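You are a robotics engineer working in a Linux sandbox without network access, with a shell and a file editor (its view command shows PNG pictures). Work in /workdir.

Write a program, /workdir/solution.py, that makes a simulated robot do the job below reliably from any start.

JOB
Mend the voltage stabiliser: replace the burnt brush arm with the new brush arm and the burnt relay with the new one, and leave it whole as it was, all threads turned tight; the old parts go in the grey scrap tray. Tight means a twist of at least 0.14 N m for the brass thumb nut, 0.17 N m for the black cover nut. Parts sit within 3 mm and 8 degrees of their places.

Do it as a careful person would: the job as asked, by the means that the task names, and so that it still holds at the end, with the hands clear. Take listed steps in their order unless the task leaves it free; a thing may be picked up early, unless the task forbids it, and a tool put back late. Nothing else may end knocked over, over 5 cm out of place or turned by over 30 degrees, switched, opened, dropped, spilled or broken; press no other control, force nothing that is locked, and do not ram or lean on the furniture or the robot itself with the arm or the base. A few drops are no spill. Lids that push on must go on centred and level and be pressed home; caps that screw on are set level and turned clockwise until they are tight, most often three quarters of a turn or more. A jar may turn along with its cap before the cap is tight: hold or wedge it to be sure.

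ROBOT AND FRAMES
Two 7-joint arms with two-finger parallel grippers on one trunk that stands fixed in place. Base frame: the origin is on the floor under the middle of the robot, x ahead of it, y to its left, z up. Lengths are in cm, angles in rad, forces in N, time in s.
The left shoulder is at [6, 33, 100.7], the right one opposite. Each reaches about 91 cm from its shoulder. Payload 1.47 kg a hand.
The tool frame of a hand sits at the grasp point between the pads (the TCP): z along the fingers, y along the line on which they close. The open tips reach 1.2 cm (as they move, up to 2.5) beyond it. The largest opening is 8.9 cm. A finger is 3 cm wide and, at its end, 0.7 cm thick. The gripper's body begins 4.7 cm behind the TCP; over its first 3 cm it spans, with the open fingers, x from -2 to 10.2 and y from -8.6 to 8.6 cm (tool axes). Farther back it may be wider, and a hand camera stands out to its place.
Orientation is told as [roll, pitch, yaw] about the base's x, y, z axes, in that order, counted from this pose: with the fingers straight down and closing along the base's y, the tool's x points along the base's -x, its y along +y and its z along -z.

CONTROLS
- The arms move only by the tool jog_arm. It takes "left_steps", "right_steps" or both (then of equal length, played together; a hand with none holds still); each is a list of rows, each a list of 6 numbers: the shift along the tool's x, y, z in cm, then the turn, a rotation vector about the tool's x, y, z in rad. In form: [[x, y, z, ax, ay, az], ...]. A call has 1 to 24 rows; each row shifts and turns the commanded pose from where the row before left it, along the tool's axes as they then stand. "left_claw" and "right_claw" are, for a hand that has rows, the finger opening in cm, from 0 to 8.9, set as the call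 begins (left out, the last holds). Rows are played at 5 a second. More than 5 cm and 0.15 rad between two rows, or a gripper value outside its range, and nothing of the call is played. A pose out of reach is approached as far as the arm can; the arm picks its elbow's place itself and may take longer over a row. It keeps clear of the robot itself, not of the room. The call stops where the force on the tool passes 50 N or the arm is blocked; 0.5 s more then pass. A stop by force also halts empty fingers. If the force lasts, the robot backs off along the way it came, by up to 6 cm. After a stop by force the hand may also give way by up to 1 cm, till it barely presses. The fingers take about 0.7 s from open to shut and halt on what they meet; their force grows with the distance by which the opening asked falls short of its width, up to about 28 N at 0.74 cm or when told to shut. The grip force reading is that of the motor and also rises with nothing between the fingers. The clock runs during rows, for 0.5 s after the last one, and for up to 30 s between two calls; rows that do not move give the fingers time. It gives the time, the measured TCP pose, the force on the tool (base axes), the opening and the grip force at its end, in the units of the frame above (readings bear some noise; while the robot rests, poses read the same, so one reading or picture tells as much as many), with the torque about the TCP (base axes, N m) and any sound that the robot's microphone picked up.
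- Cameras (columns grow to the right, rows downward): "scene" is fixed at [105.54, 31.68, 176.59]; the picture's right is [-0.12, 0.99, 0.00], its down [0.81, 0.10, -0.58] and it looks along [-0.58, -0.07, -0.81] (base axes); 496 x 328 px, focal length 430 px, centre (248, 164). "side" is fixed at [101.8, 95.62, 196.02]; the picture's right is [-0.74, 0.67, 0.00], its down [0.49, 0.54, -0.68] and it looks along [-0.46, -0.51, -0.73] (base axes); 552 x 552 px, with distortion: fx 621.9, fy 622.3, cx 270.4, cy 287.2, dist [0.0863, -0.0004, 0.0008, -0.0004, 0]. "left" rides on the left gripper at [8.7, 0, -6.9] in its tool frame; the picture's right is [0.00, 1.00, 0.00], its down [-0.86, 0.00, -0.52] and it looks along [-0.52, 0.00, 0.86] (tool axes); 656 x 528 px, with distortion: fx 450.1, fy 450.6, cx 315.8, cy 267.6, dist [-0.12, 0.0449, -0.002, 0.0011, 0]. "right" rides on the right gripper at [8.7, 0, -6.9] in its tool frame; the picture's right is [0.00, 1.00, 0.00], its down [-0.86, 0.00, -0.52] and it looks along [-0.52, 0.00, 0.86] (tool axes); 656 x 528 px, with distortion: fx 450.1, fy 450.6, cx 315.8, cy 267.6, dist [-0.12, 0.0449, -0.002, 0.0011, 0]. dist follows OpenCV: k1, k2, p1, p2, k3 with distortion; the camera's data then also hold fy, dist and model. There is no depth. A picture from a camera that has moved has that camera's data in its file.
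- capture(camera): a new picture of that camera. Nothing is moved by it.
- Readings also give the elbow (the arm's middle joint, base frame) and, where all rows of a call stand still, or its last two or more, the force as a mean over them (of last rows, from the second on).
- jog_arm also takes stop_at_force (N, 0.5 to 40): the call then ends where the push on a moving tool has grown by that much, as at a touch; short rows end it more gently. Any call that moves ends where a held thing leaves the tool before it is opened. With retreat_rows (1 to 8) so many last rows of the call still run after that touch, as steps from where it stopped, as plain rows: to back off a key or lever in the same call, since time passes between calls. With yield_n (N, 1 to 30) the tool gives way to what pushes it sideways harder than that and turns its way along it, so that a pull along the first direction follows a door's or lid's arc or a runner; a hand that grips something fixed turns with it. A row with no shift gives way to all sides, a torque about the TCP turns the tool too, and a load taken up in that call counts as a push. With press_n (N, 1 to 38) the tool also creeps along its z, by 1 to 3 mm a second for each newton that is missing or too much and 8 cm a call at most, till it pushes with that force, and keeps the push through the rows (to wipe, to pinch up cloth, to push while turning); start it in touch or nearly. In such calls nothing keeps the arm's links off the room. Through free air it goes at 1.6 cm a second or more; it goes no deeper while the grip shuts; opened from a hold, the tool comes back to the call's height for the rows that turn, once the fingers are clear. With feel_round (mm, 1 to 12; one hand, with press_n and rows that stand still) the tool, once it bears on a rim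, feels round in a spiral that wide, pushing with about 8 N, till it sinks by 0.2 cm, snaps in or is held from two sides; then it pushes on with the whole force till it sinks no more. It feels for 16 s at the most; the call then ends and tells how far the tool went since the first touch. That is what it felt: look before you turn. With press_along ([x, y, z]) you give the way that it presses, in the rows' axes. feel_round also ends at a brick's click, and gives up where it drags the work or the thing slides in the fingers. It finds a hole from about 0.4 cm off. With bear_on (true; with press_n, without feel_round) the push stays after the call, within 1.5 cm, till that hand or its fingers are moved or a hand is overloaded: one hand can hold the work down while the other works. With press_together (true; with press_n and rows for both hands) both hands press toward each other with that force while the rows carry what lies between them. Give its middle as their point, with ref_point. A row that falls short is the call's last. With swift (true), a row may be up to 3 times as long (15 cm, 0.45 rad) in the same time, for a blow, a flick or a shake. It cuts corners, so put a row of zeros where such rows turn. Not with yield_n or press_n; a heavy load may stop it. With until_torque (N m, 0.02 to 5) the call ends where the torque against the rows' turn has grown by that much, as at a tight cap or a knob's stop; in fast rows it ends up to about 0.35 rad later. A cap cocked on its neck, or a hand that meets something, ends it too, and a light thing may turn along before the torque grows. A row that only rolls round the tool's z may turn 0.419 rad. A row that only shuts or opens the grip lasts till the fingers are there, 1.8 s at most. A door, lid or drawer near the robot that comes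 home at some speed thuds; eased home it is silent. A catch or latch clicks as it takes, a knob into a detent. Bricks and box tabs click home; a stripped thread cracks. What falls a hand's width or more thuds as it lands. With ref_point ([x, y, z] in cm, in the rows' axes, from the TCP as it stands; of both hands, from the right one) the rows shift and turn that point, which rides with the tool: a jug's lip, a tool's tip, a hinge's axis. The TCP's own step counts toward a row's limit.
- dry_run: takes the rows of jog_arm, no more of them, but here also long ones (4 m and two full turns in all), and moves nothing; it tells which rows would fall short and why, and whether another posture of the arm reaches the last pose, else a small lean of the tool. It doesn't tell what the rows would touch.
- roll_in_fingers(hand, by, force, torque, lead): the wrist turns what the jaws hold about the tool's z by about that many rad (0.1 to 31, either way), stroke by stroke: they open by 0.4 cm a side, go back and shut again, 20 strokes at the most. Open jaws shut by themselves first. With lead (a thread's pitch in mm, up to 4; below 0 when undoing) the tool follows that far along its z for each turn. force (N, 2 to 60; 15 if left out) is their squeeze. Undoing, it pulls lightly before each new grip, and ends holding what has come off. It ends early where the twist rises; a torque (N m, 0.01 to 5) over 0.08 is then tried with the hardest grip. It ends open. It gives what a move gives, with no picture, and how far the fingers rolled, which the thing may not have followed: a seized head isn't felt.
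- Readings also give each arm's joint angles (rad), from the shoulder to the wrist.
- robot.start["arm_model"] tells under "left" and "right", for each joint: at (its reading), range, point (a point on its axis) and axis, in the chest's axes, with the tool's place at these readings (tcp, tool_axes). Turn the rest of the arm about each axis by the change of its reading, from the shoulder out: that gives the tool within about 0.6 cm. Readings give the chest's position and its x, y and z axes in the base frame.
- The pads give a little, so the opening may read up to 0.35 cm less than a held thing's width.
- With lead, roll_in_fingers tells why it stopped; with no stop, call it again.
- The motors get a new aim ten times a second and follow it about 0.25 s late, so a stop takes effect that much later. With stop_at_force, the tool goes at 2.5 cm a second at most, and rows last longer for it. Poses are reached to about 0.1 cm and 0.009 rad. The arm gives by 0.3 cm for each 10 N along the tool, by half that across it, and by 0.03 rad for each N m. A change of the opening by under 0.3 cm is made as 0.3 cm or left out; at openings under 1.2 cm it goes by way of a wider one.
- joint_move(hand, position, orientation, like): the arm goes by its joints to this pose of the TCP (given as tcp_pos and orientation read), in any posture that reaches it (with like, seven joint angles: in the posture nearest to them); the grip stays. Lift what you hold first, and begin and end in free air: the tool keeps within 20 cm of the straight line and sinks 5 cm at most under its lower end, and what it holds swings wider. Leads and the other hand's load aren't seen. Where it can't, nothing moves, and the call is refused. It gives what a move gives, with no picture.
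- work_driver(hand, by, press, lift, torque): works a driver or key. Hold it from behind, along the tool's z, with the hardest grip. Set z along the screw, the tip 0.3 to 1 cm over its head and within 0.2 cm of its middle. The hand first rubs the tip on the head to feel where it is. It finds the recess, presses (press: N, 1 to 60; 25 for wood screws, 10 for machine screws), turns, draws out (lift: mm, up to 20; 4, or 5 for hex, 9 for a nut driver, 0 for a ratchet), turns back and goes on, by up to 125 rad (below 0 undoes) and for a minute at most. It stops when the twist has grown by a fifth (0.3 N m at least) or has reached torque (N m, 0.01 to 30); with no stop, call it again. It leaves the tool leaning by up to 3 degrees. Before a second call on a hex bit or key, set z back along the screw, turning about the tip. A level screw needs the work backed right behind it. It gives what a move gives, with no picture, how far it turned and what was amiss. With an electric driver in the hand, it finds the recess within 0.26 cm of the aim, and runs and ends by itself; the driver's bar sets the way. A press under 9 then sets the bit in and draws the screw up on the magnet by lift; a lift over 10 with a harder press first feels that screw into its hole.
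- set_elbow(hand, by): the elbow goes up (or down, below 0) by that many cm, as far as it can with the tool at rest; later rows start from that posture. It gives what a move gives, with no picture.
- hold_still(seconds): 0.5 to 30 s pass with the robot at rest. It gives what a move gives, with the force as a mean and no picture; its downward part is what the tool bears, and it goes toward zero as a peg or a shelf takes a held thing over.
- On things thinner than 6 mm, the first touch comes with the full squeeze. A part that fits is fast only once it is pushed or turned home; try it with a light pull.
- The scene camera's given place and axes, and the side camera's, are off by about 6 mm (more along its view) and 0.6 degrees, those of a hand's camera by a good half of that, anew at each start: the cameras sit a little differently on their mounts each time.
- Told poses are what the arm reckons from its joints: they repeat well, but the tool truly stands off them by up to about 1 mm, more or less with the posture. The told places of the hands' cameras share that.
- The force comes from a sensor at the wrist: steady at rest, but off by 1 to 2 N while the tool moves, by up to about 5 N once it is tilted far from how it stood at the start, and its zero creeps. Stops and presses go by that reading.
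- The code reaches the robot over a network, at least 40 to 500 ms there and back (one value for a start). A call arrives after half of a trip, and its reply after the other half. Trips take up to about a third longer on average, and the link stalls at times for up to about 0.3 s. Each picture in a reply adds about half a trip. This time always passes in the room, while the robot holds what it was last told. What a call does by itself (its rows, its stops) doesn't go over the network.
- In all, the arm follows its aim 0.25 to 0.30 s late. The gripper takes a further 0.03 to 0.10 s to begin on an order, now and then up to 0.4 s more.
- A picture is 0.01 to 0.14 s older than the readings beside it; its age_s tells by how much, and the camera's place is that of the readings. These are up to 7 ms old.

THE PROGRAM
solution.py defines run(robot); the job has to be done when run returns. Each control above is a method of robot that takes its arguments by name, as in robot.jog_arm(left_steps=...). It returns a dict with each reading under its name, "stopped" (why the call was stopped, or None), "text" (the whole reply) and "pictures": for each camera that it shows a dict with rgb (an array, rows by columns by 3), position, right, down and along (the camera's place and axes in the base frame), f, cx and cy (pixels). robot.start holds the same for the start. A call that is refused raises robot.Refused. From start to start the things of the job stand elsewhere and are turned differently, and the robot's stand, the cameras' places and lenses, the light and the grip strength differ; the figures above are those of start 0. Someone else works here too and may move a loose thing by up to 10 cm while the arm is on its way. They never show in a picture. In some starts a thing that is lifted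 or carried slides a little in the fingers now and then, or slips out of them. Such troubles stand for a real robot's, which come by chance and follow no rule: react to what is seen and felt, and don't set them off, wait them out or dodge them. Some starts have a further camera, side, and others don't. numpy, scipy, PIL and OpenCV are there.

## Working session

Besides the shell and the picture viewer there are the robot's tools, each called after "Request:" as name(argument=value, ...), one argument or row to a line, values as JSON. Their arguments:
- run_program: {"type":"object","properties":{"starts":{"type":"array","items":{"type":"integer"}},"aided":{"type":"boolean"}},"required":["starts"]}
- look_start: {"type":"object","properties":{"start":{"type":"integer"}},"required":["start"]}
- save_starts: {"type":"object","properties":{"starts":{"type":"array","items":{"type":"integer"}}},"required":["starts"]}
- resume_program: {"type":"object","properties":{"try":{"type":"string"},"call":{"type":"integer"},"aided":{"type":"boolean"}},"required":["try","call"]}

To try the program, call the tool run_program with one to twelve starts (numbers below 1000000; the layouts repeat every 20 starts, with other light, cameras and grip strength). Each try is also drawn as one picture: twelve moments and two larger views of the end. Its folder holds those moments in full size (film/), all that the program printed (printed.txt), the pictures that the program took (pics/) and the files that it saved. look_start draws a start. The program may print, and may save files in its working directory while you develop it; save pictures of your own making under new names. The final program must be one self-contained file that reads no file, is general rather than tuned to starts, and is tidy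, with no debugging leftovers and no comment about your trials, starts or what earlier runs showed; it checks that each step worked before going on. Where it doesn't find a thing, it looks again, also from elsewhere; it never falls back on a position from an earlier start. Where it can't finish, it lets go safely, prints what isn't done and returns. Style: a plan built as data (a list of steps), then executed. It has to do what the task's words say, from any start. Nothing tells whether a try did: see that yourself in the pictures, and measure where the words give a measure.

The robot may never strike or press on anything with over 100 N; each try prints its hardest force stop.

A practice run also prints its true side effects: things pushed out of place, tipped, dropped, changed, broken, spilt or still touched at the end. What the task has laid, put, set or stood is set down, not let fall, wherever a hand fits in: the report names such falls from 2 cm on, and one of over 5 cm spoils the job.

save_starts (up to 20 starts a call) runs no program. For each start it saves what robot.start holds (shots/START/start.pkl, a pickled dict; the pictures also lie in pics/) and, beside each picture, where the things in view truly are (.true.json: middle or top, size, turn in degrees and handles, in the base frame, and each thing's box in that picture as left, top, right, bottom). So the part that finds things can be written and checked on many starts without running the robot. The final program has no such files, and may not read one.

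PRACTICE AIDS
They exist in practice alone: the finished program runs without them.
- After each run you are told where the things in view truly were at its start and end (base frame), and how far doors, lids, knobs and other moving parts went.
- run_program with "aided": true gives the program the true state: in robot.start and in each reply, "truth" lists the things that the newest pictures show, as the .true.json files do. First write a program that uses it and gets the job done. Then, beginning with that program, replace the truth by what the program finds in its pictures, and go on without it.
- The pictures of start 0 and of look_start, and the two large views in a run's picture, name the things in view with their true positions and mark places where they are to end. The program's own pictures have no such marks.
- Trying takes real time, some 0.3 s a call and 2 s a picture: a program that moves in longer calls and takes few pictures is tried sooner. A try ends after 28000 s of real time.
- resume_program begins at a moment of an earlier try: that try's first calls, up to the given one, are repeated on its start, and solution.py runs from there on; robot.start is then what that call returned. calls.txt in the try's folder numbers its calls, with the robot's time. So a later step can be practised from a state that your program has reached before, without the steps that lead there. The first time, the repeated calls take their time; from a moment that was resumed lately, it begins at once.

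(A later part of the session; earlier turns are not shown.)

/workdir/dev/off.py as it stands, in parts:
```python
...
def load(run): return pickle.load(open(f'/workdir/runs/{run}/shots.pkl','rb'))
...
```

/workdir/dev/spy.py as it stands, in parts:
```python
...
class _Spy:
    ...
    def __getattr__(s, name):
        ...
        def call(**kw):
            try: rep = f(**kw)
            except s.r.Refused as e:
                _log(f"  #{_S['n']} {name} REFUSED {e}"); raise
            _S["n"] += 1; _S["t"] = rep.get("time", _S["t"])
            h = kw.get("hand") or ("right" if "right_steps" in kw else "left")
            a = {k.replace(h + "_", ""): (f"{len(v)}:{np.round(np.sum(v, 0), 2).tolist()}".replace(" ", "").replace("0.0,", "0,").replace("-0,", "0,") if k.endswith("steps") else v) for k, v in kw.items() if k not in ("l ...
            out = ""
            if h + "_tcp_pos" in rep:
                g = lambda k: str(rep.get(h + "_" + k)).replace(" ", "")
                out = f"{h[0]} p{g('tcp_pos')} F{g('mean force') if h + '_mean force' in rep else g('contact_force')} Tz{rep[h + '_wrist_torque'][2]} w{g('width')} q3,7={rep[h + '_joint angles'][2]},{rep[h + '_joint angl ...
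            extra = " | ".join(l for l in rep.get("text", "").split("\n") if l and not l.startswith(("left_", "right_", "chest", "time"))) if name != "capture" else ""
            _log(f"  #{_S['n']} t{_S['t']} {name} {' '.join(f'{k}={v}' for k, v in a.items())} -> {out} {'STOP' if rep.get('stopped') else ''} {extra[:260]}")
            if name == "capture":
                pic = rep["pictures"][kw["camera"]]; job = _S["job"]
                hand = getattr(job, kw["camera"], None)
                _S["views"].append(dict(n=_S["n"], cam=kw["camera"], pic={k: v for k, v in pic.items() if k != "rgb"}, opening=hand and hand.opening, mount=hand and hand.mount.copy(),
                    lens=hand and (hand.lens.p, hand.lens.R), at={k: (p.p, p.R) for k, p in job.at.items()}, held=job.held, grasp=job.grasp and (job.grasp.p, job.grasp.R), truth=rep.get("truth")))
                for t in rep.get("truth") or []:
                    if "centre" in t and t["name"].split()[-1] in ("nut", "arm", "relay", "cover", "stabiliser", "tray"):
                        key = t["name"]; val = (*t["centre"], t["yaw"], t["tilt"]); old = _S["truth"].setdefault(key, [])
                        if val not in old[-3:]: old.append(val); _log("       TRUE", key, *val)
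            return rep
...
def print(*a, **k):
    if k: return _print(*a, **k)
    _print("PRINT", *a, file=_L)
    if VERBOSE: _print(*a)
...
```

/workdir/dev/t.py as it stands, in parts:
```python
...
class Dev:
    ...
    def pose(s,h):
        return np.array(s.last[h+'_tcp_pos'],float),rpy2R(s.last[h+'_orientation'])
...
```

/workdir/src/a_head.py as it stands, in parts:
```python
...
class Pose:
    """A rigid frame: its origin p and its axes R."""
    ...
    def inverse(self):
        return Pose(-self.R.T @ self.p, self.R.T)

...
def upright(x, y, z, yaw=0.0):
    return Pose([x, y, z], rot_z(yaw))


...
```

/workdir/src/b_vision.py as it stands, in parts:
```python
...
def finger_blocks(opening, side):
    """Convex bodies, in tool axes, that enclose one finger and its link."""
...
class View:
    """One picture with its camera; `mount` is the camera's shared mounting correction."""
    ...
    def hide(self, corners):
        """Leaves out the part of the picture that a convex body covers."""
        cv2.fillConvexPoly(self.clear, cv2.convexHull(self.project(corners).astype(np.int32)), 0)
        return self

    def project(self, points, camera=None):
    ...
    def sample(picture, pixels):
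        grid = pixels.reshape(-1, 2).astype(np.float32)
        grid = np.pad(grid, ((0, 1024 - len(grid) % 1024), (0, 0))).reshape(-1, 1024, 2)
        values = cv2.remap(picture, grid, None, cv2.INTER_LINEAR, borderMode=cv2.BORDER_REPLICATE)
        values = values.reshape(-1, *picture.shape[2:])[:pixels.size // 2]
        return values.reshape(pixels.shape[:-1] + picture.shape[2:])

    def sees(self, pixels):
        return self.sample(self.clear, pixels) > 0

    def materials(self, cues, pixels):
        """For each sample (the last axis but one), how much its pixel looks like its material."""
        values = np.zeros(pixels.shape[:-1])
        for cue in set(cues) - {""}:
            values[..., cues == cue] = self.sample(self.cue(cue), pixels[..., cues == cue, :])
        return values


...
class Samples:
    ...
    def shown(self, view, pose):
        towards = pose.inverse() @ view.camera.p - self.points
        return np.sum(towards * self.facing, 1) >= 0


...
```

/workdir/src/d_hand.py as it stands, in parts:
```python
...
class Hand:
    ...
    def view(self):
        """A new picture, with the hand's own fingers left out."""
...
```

```bash
cd /workdir/runs; grep -E "match|STEP|PRINT" 009_start3/log.txt | cut -c1-150 | sed 's/^ *//' | grep -v "match .*tray" | head -70; echo; tail -32 009_start3/log.txt | cut -c1-210 | head -24
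```

```text
STEP 0 ('survey',) call 0 t0 bench 76.00 mount [0.0, 0.0, 0.0, 0.0, 0.0, 0.0]
match cover n6 (30.00,-41.00,76.00 y130.0 t0.0) -> None g0.00
match cover n6 (51.00,32.00,76.00 y80.0 t0.0) -> (51.65,31.67,75.22 y76.3 t0.0) g0.45
match cover n6 (51.00,30.00,76.00 y80.0 t0.0) -> (51.22,30.69,75.27 y76.3 t0.0) g0.82
match cover n6 (53.00,37.00,76.00 y70.0 t0.0) -> (50.85,28.35,75.20 y76.2 t0.0) g0.54
match cover n6 (52.00,31.00,76.00 y80.0 t0.0) -> (52.19,30.91,76.28 y76.3 t0.0) g0.96
STEP 1 ('calibrate',) call 12 t25.6 bench 76.00 mount [0.0, 0.0, 0.0, 0.0, 0.0, 0.0]
match cover n5 (52.19,30.91,76.00 y76.3 t0.0) -> (52.06,30.60,76.14 y76.1 t0.0) g0.50
match cover n6 (52.19,30.91,76.00 y76.3 t0.0) -> (51.85,30.20,75.26 y76.1 t0.0) g0.64
STEP 2 ('find_spares',) call 33 t71.8 bench 75.88 mount [-0.0953, 0.0236, -0.7158, -0.0023, -0.0018, 0.0012]
match new arm n9 (50.85,-1.58,77.28 y-72.4 t0.0) -> (50.81,-1.77,77.26 y-72.6 t0.0) g0.98
match new arm n9 (51.68,-4.35,77.28 y107.6 t0.0) -> (50.77,-1.82,77.26 y-72.5 t0.0) g1.00
match burnt relay n6 (56.84,-1.31,77.58 y107.6 t0.0) -> (56.96,-1.16,77.22 y107.9 t0.0) g0.99
match burnt relay n6 (56.84,-1.31,77.58 y107.6 t0.0) -> (56.95,-1.39,77.46 y107.4 t0.0) g1.00
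STEP 3 ('unscrew', 'first cover nut') call 39 t82.5 bench 75.88 mount [-0.0953, 0.0236, -0.7158, -0.0023, -0.0018, 0.0012]
match first cover nut n5 (49.04,38.30,84.88 y76.1 t0.0) -> (49.07,38.30,84.88 y76.1 t0.0) g0.83
match first cover nut n5 (49.07,38.30,84.88 y76.1 t0.0) -> (49.07,38.31,84.88 y76.1 t0.0) g0.85
STEP 4 ('park', 'first cover nut') call 89 t185.1 bench 75.88 mount [-0.0953, 0.0236, -0.7158, -0.0023, -0.0018, 0.0012]
STEP 5 ('unscrew', 'second cover nut') call 95 t197.4 bench 75.88 mount [-0.0953, 0.0236, -0.7158, -0.0023, -0.0018, 0.0012]
match first cover nut n5 (53.43,22.79,84.88 y76.1 t0.0) -> (53.50,22.79,84.88 y76.1 t0.0) g0.83
match first cover nut n5 (53.50,22.79,84.88 y76.1 t0.0) -> (53.50,22.82,84.88 y76.1 t0.0) g0.81
STEP 6 ('park', 'second cover nut') call 145 t302.9 bench 75.88 mount [-0.0953, 0.0236, -0.7158, -0.0023, -0.0018, 0.0012]
STEP 7 ('park', 'cover') call 151 t314.6 bench 75.88 mount [-0.0953, 0.0236, -0.7158, -0.0023, -0.0018, 0.0012]
match cover n5 (51.24,30.54,75.88 y76.1 t0.0) -> (51.24,30.54,75.88 y76.1 t0.0) g0.87
match cover n5 (51.24,30.54,75.88 y76.1 t0.0) -> (51.26,30.55,75.88 y76.1 t0.0) g0.90
match cover n5 (51.26,30.55,75.88 y76.1 t0.0) -> (51.29,30.68,75.88 y76.0 t0.0) g0.90
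STEP 8 ('inspect',) call 165 t338.1 bench 75.88 mount [-0.0953, 0.0236, -0.7158, -0.0023, -0.0018, 0.0012]
match chassis n10 (51.24,30.54,75.88 y76.1 t0.0) -> (51.23,30.55,75.88 y-104.0 t0.0) g0.79
match brass nut n5 (52.25,32.97,82.48 y-104.0 t0.0) -> (52.26,32.96,82.48 y-104.0 t0.0) g0.52
match burnt arm n5 (52.25,32.97,81.48 y-104.0 t0.0) -> (52.24,32.97,81.48 y-103.9 t0.0) g0.34
match burnt relay n5 (49.30,26.08,79.18 y-104.0 t0.0) -> (49.31,26.08,79.18 y-104.4 t0.0) g0.06
STEP 9 ('unscrew', 'brass nut') call 168 t343.0 bench 75.88 mount [-0.0953, 0.0236, -0.7158, -0.0023, -0.0018, 0.0012]
match brass nut n5 (52.26,32.96,82.48 y-104.0 t0.0) -> (52.27,32.98,82.48 y-104.0 t0.0) g0.82
match brass nut n5 (52.27,32.98,82.48 y-104.0 t0.0) -> (52.30,32.97,82.48 y-104.0 t0.0) g0.72
STEP 10 ('park', 'brass nut') call 217 t446.1 bench 75.88 mount [-0.0953, 0.0236, -0.7158, -0.0023, -0.0018, 0.0012]
STEP 11 ('scrap', 'burnt arm') call 223 t458.5 bench 75.88 mount [-0.0953, 0.0236, -0.7158, -0.0023, -0.0018, 0.0012]
match burnt arm n5 (52.25,32.97,81.48 y-104.0 t0.0) -> (52.23,32.93,81.48 y-104.1 t0.0) g0.50
match burnt arm n9 (55.86,39.64,81.48 y76.0 t0.0) -> (54.52,42.61,81.48 y-94.1 t0.0) g0.34
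match burnt arm n5 (52.23,32.93,81.48 y-104.1 t0.0) -> (52.24,32.89,81.48 y-103.9 t0.0) g0.85
match burnt arm n5 (52.24,32.89,81.48 y-103.9 t0.0) -> (52.20,32.89,81.48 y-103.4 t0.0) g0.83
STEP 12 ('fit_arm',) call 246 t492.9 bench 75.88 mount [-0.0953, 0.0236, -0.7158, -0.0023, -0.0018, 0.0012]
match new arm n5 (50.77,-1.82,77.28 y-72.5 t0.0) -> (50.81,-1.79,77.28 y-72.5 t0.0) g1.00
match new arm n5 (50.81,-1.79,77.28 y-72.5 t0.0) -> (50.81,-1.75,77.28 y-72.6 t0.0) g1.00
match new arm n5 (50.81,-1.75,77.28 y-72.6 t0.0) -> (50.87,-1.68,77.28 y-72.9 t0.0) g0.55
match chassis n5 (51.23,30.55,75.88 y-104.0 t0.0) -> (51.25,30.54,75.88 y-104.0 t0.0) g0.54
match chassis n9 (50.45,29.77,75.88 y-104.0 t0.0) -> (51.04,29.70,75.88 y-104.0 t0.0) g0.68
match new arm n1 (52.00,32.08,85.06 y-104.1 t0.2) -> None g0.00
match chassis n5 (51.04,29.70,75.88 y-104.0 t0.0) -> (51.04,29.71,75.88 y-104.0 t0.0) g0.54
PRINT arm touch at [-0.03 -0.05  2.21] -0.53 [ 0.35 -0.33 -0.53]
STEP 13 ('screw_on', 'brass nut') call 272 t524.2 bench 75.88 mount [-0.0953, 0.0236, -0.7158, -0.0023, -0.0018, 0.0012]
match brass nut n5 (58.99,47.98,75.88 y15.7 t0.0) -> (58.99,47.87,75.88 y15.7 t0.0) g0.90
match brass nut n5 (58.99,47.87,75.88 y15.7 t0.0) -> (58.98,47.87,75.88 y15.7 t0.0) g0.87
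match brass nut n5 (58.98,47.87,75.88 y15.7 t0.0) -> (58.93,47.77,75.88 y15.7 t0.0) g0.83
match chassis n5 (51.04,29.71,75.88 y-104.0 t0.0) -> (51.12,29.95,75.88 y-104.0 t0.0) g0.68
match chassis n9 (41.70,39.82,75.88 y-104.0 t0.0) -> (51.46,31.34,75.88 y-103.9 t0.0) g0.69
match brass nut n1 (52.45,33.84,85.06 y149.7 t0.3) -> (52.76,33.65,84.72 y149.7 t0.4) g0.86
match chassis n5 (51.46,31.34,75.88 y-103.9 t0.0) -> (51.45,31.31,75.88 y-104.0 t0.0) g0.70
PRINT brass nut touch at [0.05 0.02 1.04] -0.31
PRINT    pull [1.57 1.97 0.32] 0.6992248086624357
PRINT    0 0.7 [-1.38  3.53  4.03] [ 0.04  0.15 -0.01] 2.56 None

  #292 t552.6 jog_arm steps=4:[-0.07,-0.09,1.02,0,0,-0.0] -> l p[52.5,33.82,86.87] F[0.4,0.0,-0.8] Tz0.02 w2.09 q3,7=-0.234,2.569  left joints allow a turn about the tool's z of: [5.585, -0.524]
  #293 t553.5 jog_arm steps=1:[0.02,0.02,-0.05,0,0,-0.0] -> l p[52.52,33.82,86.98] F[0.2,-0.2,-0.9] Tz0.01 w2.09 q3,7=-0.236,2.569  left joints allow a turn about the tool's z of: [5.585, -0.524]
  #294 t554.4 jog_arm steps=1:[0.03,0.01,0.04,0,0,-0.0] -> l p[52.4,33.84,86.86] F[0.3,0.3,-0.7] Tz0.01 w2.09 q3,7=-0.236,2.581  left joints allow a turn about the tool's z of: [5.585, -0.524]
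  #295 t555.4 jog_arm steps=1:[-0.05,0.03,-0.04,0,0,0.0] -> l p[52.51,33.82,86.94] F[0.9,-0.4,-0.7] Tz0.01 w2.09 q3,7=-0.236,2.569  left joints allow a turn about the tool's z of: [5.585, -0.524]
  #296 t556.3 jog_arm steps=1:[0.01,0.01,0.01,0,0,-0.0] -> l p[52.51,33.82,86.96] F[0.6,-0.1,-0.8] Tz0.01 w2.09 q3,7=-0.236,2.569  left joints allow a turn about the tool's z of: [5.585, -0.524]
  #297 t557.1 jog_arm steps=1:[0.01,0.01,0.02,0,0,-0.0] -> l p[52.58,33.91,86.97] F[0.3,0.4,-0.7] Tz0.01 w2.09 q3,7=-0.236,2.578  left joints allow a turn about the tool's z of: [5.585, -0.524]
  #298 t559.7 jog_arm steps=17:[0.04,-0.1,1.65,0.01,0,-0.0] stop_at_force=3 -> l p[52.54,33.87,86.36] F[0.9,0.6,-0.1] Tz0.02 w2.09 q3,7=-0.234,2.576 STOP left joints allow a turn about the tool's z of: [5.585, 
  #299 t561.0 jog_arm steps=3:[0,0,0,0,0,0.0] -> l p[52.54,33.87,86.36] F[0.72,0.62,-0.31] Tz0.02 w2.09 q3,7=-0.234,2.576  left joints allow a turn about the tool's z of: [5.585, -0.524]
PRINT brass nut touch at [0.05 0.02 1.04] -0.31
  #300 t561.0 capture camera=left ->   
       TRUE brass thumb nut 52.6 33.9 84.4 78.0 0
  #301 t564.9 jog_arm steps=13:[0,0,0.08,0,0,5.18] press_n=4 -> l p[52.71,33.84,86.02] F[3.3,0.9,3.2] Tz0.03 w2.09 q3,7=0.131,-2.559  left joints allow a turn about the tool's z of: [0.524, -5.585]
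  #302 t566.4 jog_arm steps=4:[0,0,-0.3,0,0,0.0] -> l p[52.47,33.93,86.02] F[1.57,1.97,0.32] Tz0.01 w2.09 q3,7=0.129,-2.56  left joints allow a turn about the tool's z of: [0.524, -5.585]
PRINT    pull [1.57 1.97 0.32] 0.6992248086624357
  #303 t567.9 jog_arm steps=4:[0,0,0.2,0,0,0.0] -> l p[52.48,33.92,86.02] F[-1.38,3.53,4.03] Tz-0.01 w2.09 q3,7=0.129,-2.559  left joints allow a turn about the tool's z of: [0.524, -5.585]
PRINT    0 0.7 [-1.38  3.53  4.03] [ 0.04  0.15 -0.01] 2.56 None
  #304 t569.5 jog_arm steps=1:[0,0,0,0,0,0.0] claw=3.2 -> l p[52.47,33.92,86.01] F[1.0,0.33,-0.49] Tz0.01 w3.19 q3,7=0.129,-2.562  left joints allow a turn about the tool's z of: [0.524, -5.585]
  #305 t572.9 jog_arm steps=13:[0,0,0,0,0,-5.16] -> l p[52.5,33.86,85.75] F[0.4,-0.1,-0.5] Tz0.02 w3.19 q3,7=-0.216,2.555  left joints allow a turn about the tool's z of: [5.585, -0.524]
  #306 t574.2 jog_arm steps=1:[0,0,0,0,0,0.0] claw=0.0 -> l p[52.1,33.17,85.67] F[-5.11,-7.1,1.22] Tz0.0 w0.46 q3,7=-0.208,2.553  left joints allow a turn about the tool's z of: [5.585, -0.524]
  #307 t575.7 jog_arm steps=1:[0,0,0,0,0,0.0] claw=3.2 -> l p[52.09,33.16,85.67] F[0.59,0.17,-0.55] Tz0.01 w3.19 q3,7=-0.209,2.553  left joints allow a turn about the tool's z of: [5.585, -0.524]
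Traceback (most recent call last):
  File "solution.py", line 1250, in run
    getattr(job, step)(*names)
    ~~~~~~~~~~~~~~~~~~^^^^^^^^
```

```bash
cd /workdir/runs; grep -E "match" 009_start1/log.txt | cut -c1-150 | tail -5;  grep -E "match" 009_start2/log.txt | cut -c1-150 | tail -5; grep match 009_start0/log.txt | tail -1; ls 009_start1/pics/*.png; python - <<'E'
from PIL import Image
import glob
fs=[sorted(glob.glob('009_start1/pics/*right.png'))[-1],sorted(glob.glob('009_start2/pics/*right.png'))[-1],sorted(glob.glob('009_start0/pics/*left.png'))[-1],sorted(glob.glob('009_start1/pics/*scene.png'))[-1],sorted(glob.glob('009_start2/pics/*scene.png'))[-1],sorted(glob.glob('009_start3/pics/*left.png'))[-3]]
W=Image.new('RGB',(3*460,2*370))
for k,f in enumerate(fs): W.paste(Image.open(f).resize((460,370)),(k%3*460,k//3*370))
W.save('/workdir/pics/m.png')
E
```

```text
     match scrap tray n6 (62.56,12.83,76.00 y60.0 t0.0) -> (57.52,12.40,76.14 y56.9 t0.0) g0.08
     match scrap tray n6 (42.72,21.33,76.00 y110.0 t0.0) -> (38.70,63.27,77.43 y90.2 t0.0) g0.37
     match scrap tray n6 (44.61,13.78,76.00 y120.0 t0.0) -> (40.35,17.50,76.04 y90.2 t0.0) g0.07
     match scrap tray n6 (39.89,3.39,76.00 y90.0 t0.0) -> (96.08,46.33,76.07 y157.1 t0.0) g0.34
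     match scrap tray n6 (59.72,37.39,76.00 y50.0 t0.0) -> (54.35,45.56,77.40 y45.1 t0.0) g0.44
     match scrap tray n6 (55.00,9.06,76.00 y160.0 t0.0) -> (55.19,9.11,75.53 y159.7 t0.0) g0.34
     match scrap tray n6 (30.44,44.00,76.00 y90.0 t0.0) -> (30.77,40.79,76.11 y90.1 t0.0) g0.42
     match scrap tray n6 (97.50,31.72,76.00 y20.0 t0.0) -> (89.29,28.67,76.11 y104.9 t0.0) g0.18
     match scrap tray n6 (31.39,21.33,76.00 y90.0 t0.0) -> (30.76,20.73,75.85 y90.2 t0.0) g0.31
     match scrap tray n6 (68.22,19.44,76.00 y60.0 t0.0) -> (68.30,12.50,76.33 y8.8 t0.0) g0.01
     match chassis n10 (60.11,27.83,75.99 y114.8 t0.0) -> (60.12,27.83,75.99 y-65.2 t0.0) g0.33
009_start1/pics/000_left.png
009_start1/pics/000_right.png
009_start1/pics/000_scene.png
009_start1/pics/000_side.png
009_start1/pics/002_right.png
009_start1/pics/007_left.png
009_start1/pics/011_left.png
009_start1/pics/014_left.png
009_start1/pics/015_scene.png
```

View /workdir/pics/m.png

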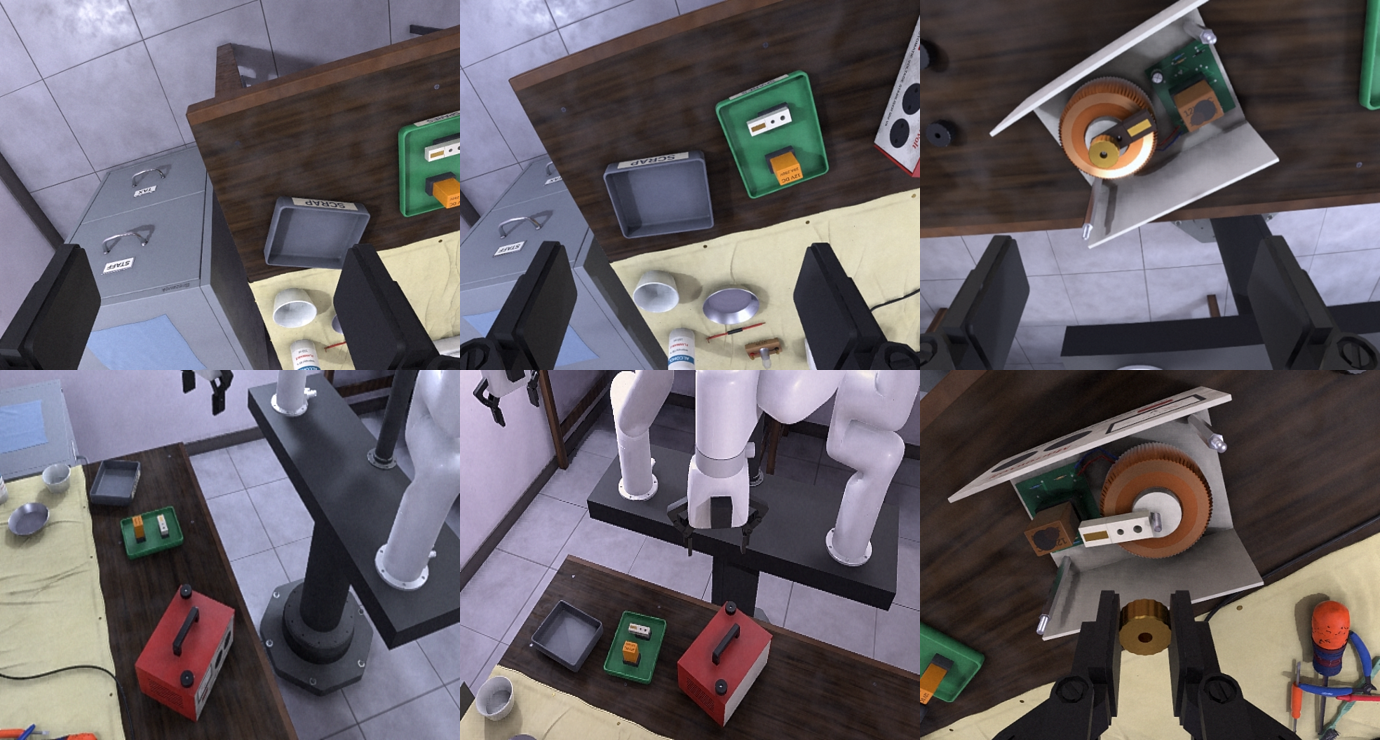

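```bash
cd /workdir/runs; sed -i 's/"chest", "time"))/"chest", "time", "left joints", "right joints"))/' ../dev/spy.py; c() { sed -E 's/(left|right) joints allow[^]]*\]//; s/^ *//; s/jog_arm steps=//; s/q3,7=/q/' | cut -c1-170; }; awk '/STEP 1 /,/STEP 2 /' 009_start3/log.txt | grep -v TRUE | c | sed -n 6,14p; awk '/STEP 3 /,/STEP 5 /' 009_start3/log.txt | grep -v -E "TRUE|match" | c | sed -n '5,22p;44,60p'
```

```text
#15 t40.5 11:[-4.66,-0.53,5.0,0,0,-1.37] claw=0.0 -> l p[47.74,28.65,93.97] F[0.0,0.1,-0.1] Tz0.0 w0.0 q0.077,1.421  
#16 t41.8 3:[-0.03,0.02,5.21,0,0,-0.0] -> l p[47.74,28.66,88.78] F[0.2,-0.3,0.1] Tz0.01 w0.0 q0.079,1.436  
#17 t44.4 21:[-0.03,0.03,4.02,0,0,0.0] stop_at_force=3 -> l p[47.81,28.64,87.38] F[0.4,0.3,0.3] Tz0.01 w0.0 q0.08,1.438 STOP  | stopped in row 10 (left hand): the force o
#18 t45.5 2:[0,0,-0.6,0,0,0.0] -> l p[47.76,28.64,87.97] F[0.1,0.3,-0.4] Tz0.0 w0.0 q0.079,1.438  
#19 t46.8 3:[0,0,0,0,0,0.0] -> l p[47.77,28.64,87.95] F[-0.03,0.18,-0.25] Tz0.0 w0.0 q0.079,1.438  
#20 t50.4 17:[0.01,0.04,0.97,0,0,0.0] stop_at_force=3 -> l p[47.77,28.64,87.38] F[0.1,0.4,0.7] Tz0.01 w0.0 q0.079,1.438 STOP  | stopped in row 14 (left hand): the force o
#21 t52.1 5:[0.01,-0.01,-6.5,0,0,0.0] -> l p[47.75,28.64,93.95] F[0.1,0.6,-0.3] Tz0.0 w0.0 q0.079,1.431  
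#22 t54.4 8:[0.9,4.14,-2.93,0,0,-0.91] claw=8.9 -> l p[51.87,30.18,96.78] F[-0.1,0.3,-0.4] Tz0.0 w8.89 q0.093,2.29  
#23 t54.4 capture camera=left ->   
#43 t92.2 3:[-0.02,0.03,3.3,0,-0.01,-0.0] claw=3.4 -> l p[49.1,38.31,90.56] F[-0.1,0.4,0.0] Tz0.01 w3.38 q0.094,-2.604  
#44 t92.2 capture camera=left ->   
#45 t94.5 6:[0.02,0.01,2.83,0,0,-0.0] stop_at_force=6 -> l p[49.08,38.28,87.75] F[0.2,-0.1,-0.2] Tz0.0 w3.38 q0.094,-2.592  
#46 t95.4 1:[-0.01,0.02,0.02,0,0,0.01] -> l p[49.16,38.4,87.69] F[0.0,0.8,-0.2] Tz0.01 w3.38 q0.093,-2.601  
#47 t96.3 1:[0.09,-0.01,-0.03,0,0,-0.0] -> l p[49.09,38.25,87.76] F[0.2,0.4,-0.4] Tz0.01 w3.38 q0.094,-2.599  
#48 t97.2 1:[-0.01,0.03,0.02,0,0,-0.0] -> l p[49.08,38.26,87.75] F[0.1,0.1,-0.2] Tz0.0 w3.38 q0.093,-2.599  
#49 t98.1 1:[-0.01,0.02,0.01,0,0,0.0] -> l p[49.08,38.3,87.67] F[0.1,0.5,-0.2] Tz0.01 w3.38 q0.093,-2.609  
#50 t99.1 1:[0,0,-0.03,0,0,-0.0] -> l p[49.02,38.32,87.82] F[-0.3,0.1,-0.2] Tz0.0 w3.38 q0.093,-2.601  
#51 t100.3 3:[0,0,0,0,0,-0.0] -> l p[49.03,38.32,87.82] F[0.06,0.33,-0.23] Tz0.0 w3.38 q0.093,-2.601  
#52 t101.5 1:[0,0,0,0,0,0.0] claw=0.0 -> l p[49.0,38.36,87.83] F[-0.59,0.91,0.03] Tz0.14 w2.28 q0.093,-2.592  
#53 t105.6 17:[0,0,-0.28,0,0,-5.19] -> l p[48.99,38.38,87.87] F[-1.04,1.94,-3.92] Tz0.03 w2.28 q0.058,2.608  
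#54 t106.5 1:[0,0,0.2,0,0,0.0] -> l p[48.99,38.38,87.87] F[-3.7,1.6,-0.5] Tz0.0 w2.28 q0.058,2.608  
#55 t108.5 1:[0,0,0,0,0,0.0] claw=3.4 -> l p[49.0,38.37,87.86] F[0.13,0.39,-0.13] Tz0.0 w3.38 q0.058,2.608  
#56 t112.2 15:[0,0,0,0,0,5.21] -> l p[49.02,38.34,87.88] F[0.09,0.32,0.26] Tz0.01 w3.38 q0.037,-2.618  
#57 t113.3 1:[0,0,0,0,0,0.0] claw=0.0 -> l p[49.0,38.37,87.89] F[-0.2,0.62,0.29] Tz0.02 w2.39 q0.037,-2.616  
#58 t117.4 17:[0,0,-0.28,0,0,-5.22] -> l p[49.03,38.39,87.93] F[1.4,0.83,-5.59] Tz0.03 w2.36 q0.019,2.599  
#59 t118.3 1:[0,0,0.2,0,0,0.0] -> l p[49.04,38.39,87.93] F[-3.1,1.2,-1.9] Tz0.01 w2.36 q0.019,2.601  
#60 t119.4 1:[0,0,0,0,0,0.0] claw=3.4 -> l p[49.08,38.36,88.04] F[-0.7,0.37,-1.29] Tz0.0 w3.34 q0.019,2.604  
#82 t168.5 1:[0,0,0,0,0,0.0] claw=0.0 -> l p[49.01,38.37,88.53] F[-0.27,1.16,0.17] Tz0.01 w2.36 q-0.061,-2.597  
#83 t172.7 17:[0,0,-0.28,0,0,-5.2] -> l p[49.02,38.39,88.58] F[0.04,1.81,-5.22] Tz0.01 w2.36 q-0.033,2.604  
#84 t173.6 1:[0,0,0.2,0,0,0.0] -> l p[49.02,38.4,88.57] F[-1.0,1.1,-2.4] Tz0.0 w2.36 q-0.035,2.601  
#85 t174.7 1:[0,0,0,0,0,0.0] claw=3.4 -> l p[49.01,38.33,88.67] F[-0.07,0.33,-1.37] Tz0.01 w3.34 q-0.033,2.602  
#86 t178.4 15:[0,0,0,0,0,5.2] -> l p[49.02,38.32,88.65] F[0.19,0.39,-0.37] Tz0.0 w3.34 q-0.068,-2.602  
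#87 t179.5 1:[0,0,0,0,0,0.0] claw=0.0 -> l p[48.99,38.36,88.65] F[-0.44,0.85,-0.18] Tz0.0 w2.28 q-0.068,-2.601  
#88 t183.6 17:[0,0,-0.28,0,0,-5.2] -> l p[49.04,38.34,88.99] F[0.13,0.44,-0.51] Tz0.0 w2.28 q-0.035,2.606  
#89 t185.1 4:[0,0,-0.3,0,0,0.0] -> l p[49.04,38.34,89.28] F[0.24,0.49,-0.44] Tz0.0 w2.28 q-0.035,2.606  
STEP 4 ('park', 'first cover nut') call 89 t185.1 bench 75.88 mount [-0.0953, 0.0236, -0.7158, -0.0023, -0.0018, 0.0012]
#90 t186.7 4:[0.01,0.01,-4.6,0,0,0.0] -> l p[49.05,38.33,93.85] F[0.3,0.4,-0.8] Tz0.01 w2.28 q-0.033,2.608  
#91 t191.0 18:[9.07,1.91,-0.01,0,0,2.36] -> l p[50.94,50.0,93.92] F[0.3,0.5,-0.7] Tz0.01 w2.28 q-0.176,-0.017  
#92 t193.3 8:[0.06,-0.02,12.69,0,0,-0.0] -> l p[51.06,50.0,81.17] F[0.1,0.6,-0.3] Tz0.01 w2.28 q-0.164,-0.051  
#93 t195.0 5:[-0.06,-0.02,1.94,0,0,0.0] stop_at_force=5 -> l p[51.08,50.0,79.24] F[0.3,0.5,-0.3] Tz0.01 w2.28 q-0.157,-0.061  
#94 t196.3 14:[-0.08,-0.03,2.01,0,0,-0.0] stop_at_force=3.0 -> l p[51.08,49.99,79.22] F[0.3,0.4,0.0] Tz0.02 w2.28 q-0.157,-0.061 STOP  | stopped in row 3 (left hand): the
#95 t197.4 1:[0,0,0,0,0,0.0] claw=3.4 -> l p[51.07,49.98,79.22] F[0.26,0.42,-0.28] Tz0.01 w3.38 q-0.157,-0.061  
STEP 5 ('unscrew', 'second cover nut') call 95 t197.4 bench 75.88 mount [-0.0953, 0.0236, -0.7158, -0.0023, -0.0018, 0.0012]
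```

```bash
cd /workdir/dev; cat >> off.py <<'E'
def views(run):
    """[(meta, View)] of a logged run"""
    d=glob.glob(f'/workdir/runs/{run}')[0]; M=pickle.load(open(d+'/views.pkl','rb')); out=[]
    J=[(f,json.load(open(f))) for f in sorted(glob.glob(d+'/pics/*.json'),key=lambda f:int(f.split('/')[-1].split('_')[0])) if 'true' not in f and '/000_' not in f]
    k=0
    for m in M:
        while not (J[k][0].endswith(m['cam']+'.json') and np.allclose(J[k][1]['position'],m['pic']['position'],atol=0.006)): k+=1
        rgb=np.array(Image.open(J[k][0][:-4]+'png').convert('RGB')); k+=1
        v=View({**m['pic'],'rgb':rgb},m['mount'])
        if m['lens']:
            v.tool=v.told@Pose(*m['lens']).inverse()
            for side in(-1,1):
                for c in finger_blocks(m['opening'],side): v.hide(v.tool@c)
        m['at']={k_:Pose(*p) for k_,p in m['at'].items()}; m['grasp']=m['grasp'] and Pose(*m['grasp'])
        v.m=m; out.append(v)
    return out
def parts(view,marks,pose):
    px=view.project(pose@marks.points); c=view.sees(px)&marks.shown(view,pose); v=view.materials(marks.cue,px)
    return {k:(round(float(v[(marks.cue==k)&c].mean()),2) if ((marks.cue==k)&c).any() else None,int(((marks.cue==k)&c).sum())) for k in sorted(set(marks.cue))}
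def chroma(c):
    t=c.sum()+40; return f"[{t-40:3.0f} w{(c[0]-c[1])/t:+.3f} y{(c[1]-c[2])/t:+.3f}]"
E
cat > g6.py <<'E'
from off import *
for s in range(20):
    st=pickle.load(open(f'/workdir/shots/{s}/start.pkl','rb')); d={}
    for f in glob.glob(f'/workdir/shots/{s}/pics/*.true.json'):
        T=json.load(open(f)); T=T if isinstance(T,list) else T['things']
        d.update({t['name']:t for t in T})
    t=d.get('grey scrap tray') or d['scrap']; c=t.get('centre') or t['top']; P=upright(*c[:2],76,np.radians(t['yaw'])); out=[]
    for cam in ('right','scene'):
        v=View(st['pictures'][cam]); 
        def col(pts):
            px=v.project(P@np.array(pts,float)); ok=v.sees(px)
            return chroma(np.median(v.sample(cv2.GaussianBlur(v.rgb,(0,0),1.5),px)[ok],0)) if ok.sum()>2 else '-'
        out+=[cam[0],'tray',col([(a,b,.4) for a in(-3,0,3) for b in(-2,0,2)]),'wood',col([(a,b,0) for a in(-6,-3,0,3,6) for b in(-8,-10,-12)])]
        if cam=='right': out+=['fing',chroma(np.median(np.r_[v.rgb[450:520,10:60].reshape(-1,3),v.rgb[450:520,-80:-30].reshape(-1,3)],0))]
    print(s,*out)
E
python g6.py
```

```text
0 r tray [377 w+0.001 y-0.048] wood [195 w+0.071 y+0.026] fing [193 w+0.013 y-0.030] s tray [438 w-0.002 y-0.051] wood [247 w+0.025 y-0.005]
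1 r tray [300 w-0.012 y-0.058] wood [146 w+0.062 y+0.022] fing [132 w+0.000 y-0.035] s tray [320 w-0.018 y-0.067] wood [180 w+0.027 y-0.015]
2 r tray [313 w-0.012 y-0.075] wood [147 w+0.049 y+0.003] fing [138 w+0.000 y-0.051] s tray [346 w+0.002 y-0.058] wood [193 w+0.019 y-0.045]
3 r tray [289 w+0.026 y-0.043] wood [131 w+0.095 y+0.032] fing [135 w+0.034 y-0.017] s tray [269 w+0.017 y-0.033] wood [117 w+0.074 y+0.019]
4 r tray [356 w+0.013 y-0.040] wood [170 w+0.103 y+0.044] fing [160 w+0.025 y-0.010] s tray [432 w+0.010 y-0.038] wood [235 w+0.063 y+0.016]
5 r tray [202 w-0.008 y-0.051] wood [201 w+0.044 y+0.012] fing [161 w+0.000 y-0.040] s tray [257 w-0.011 y-0.048] wood [126 w+0.049 y+0.020]
6 r tray [321 w-0.003 y-0.037] wood [149 w+0.073 y+0.053] fing [137 w+0.011 y-0.017] s tray [279 w-0.007 y-0.053] wood [170 w+0.032 y-0.002]
7 r tray [360 w-0.005 y-0.071] wood [166 w+0.054 y+0.007] fing [146 w+0.005 y-0.054] s tray [383 w-0.018 y-0.070] wood [203 w+0.021 y-0.020]
8 r tray [312 w+0.002 y-0.046] wood [141 w+0.075 y+0.028] fing [140 w+0.017 y-0.028] s tray [339 w-0.011 y-0.051] wood [158 w+0.039 y+0.012]
9 r tray [335 w-0.011 y-0.050] wood [152 w+0.042 y+0.022] fing [142 w-0.005 y-0.027] s tray [368 w-0.003 y-0.046] wood [193 w+0.035 y-0.011]
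10 r tray [427 w+0.003 y-0.049] wood [207 w+0.059 y+0.021] fing [210 w+0.016 y-0.032] s tray [382 w+0.004 y-0.041] wood [188 w+0.053 y+0.004]
11 r tray [271 w+0.015 y-0.038] wood [126 w+0.083 y+0.037] fing [106 w+0.027 y-0.021] s tray [383 w-0.001 y-0.036] wood [178 w+0.051 y+0.012]
12 r tray [283 w-0.009 y-0.049] wood - fing [125 w+0.000 y-0.030] s tray [396 w-0.010 y-0.055] wood [213 w+0.024 y-0.018]
13 r tray [268 w+0.005 y-0.038] wood [125 w+0.066 y+0.033] fing [132 w+0.017 y-0.017] s tray [359 w-0.002 y-0.041] wood [192 w+0.036 y-0.001]
14 r tray [372 w+0.002 y-0.068] wood [176 w+0.072 y+0.011] fing [130 w+0.024 y-0.018] s tray [341 w-0.014 y-0.071] wood [161 w+0.051 y+0.000]
15 r tray [281 w+0.002 y-0.058] wood [131 w+0.056 y+0.013] fing [105 w+0.007 y-0.034] s tray [341 w-0.014 y-0.060] wood [158 w+0.039 y-0.006]
16 r tray [292 w+0.016 y-0.046] wood [128 w+0.088 y+0.022] fing [129 w+0.024 y-0.030] s tray [318 w+0.008 y-0.046] wood [143 w+0.078 y+0.027]
17 r tray [349 w-0.004 y-0.048] wood [158 w+0.058 y+0.042] fing [175 w+0.005 y-0.028] s tray [401 w-0.002 y-0.040] wood [212 w+0.037 y-0.003]
18 r tray [262 w-0.004 y-0.054] wood [113 w+0.055 y+0.021] fing [127 w+0.006 y-0.036] s tray [278 w-0.014 y-0.058] wood [130 w+0.048 y+0.015]
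19 r tray [376 w-0.015 y-0.059] wood [186 w+0.047 y+0.026] fing [186 w-0.009 y-0.035] s tray [340 w-0.011 y-0.054] wood [183 w+0.020 y+0.004]
```

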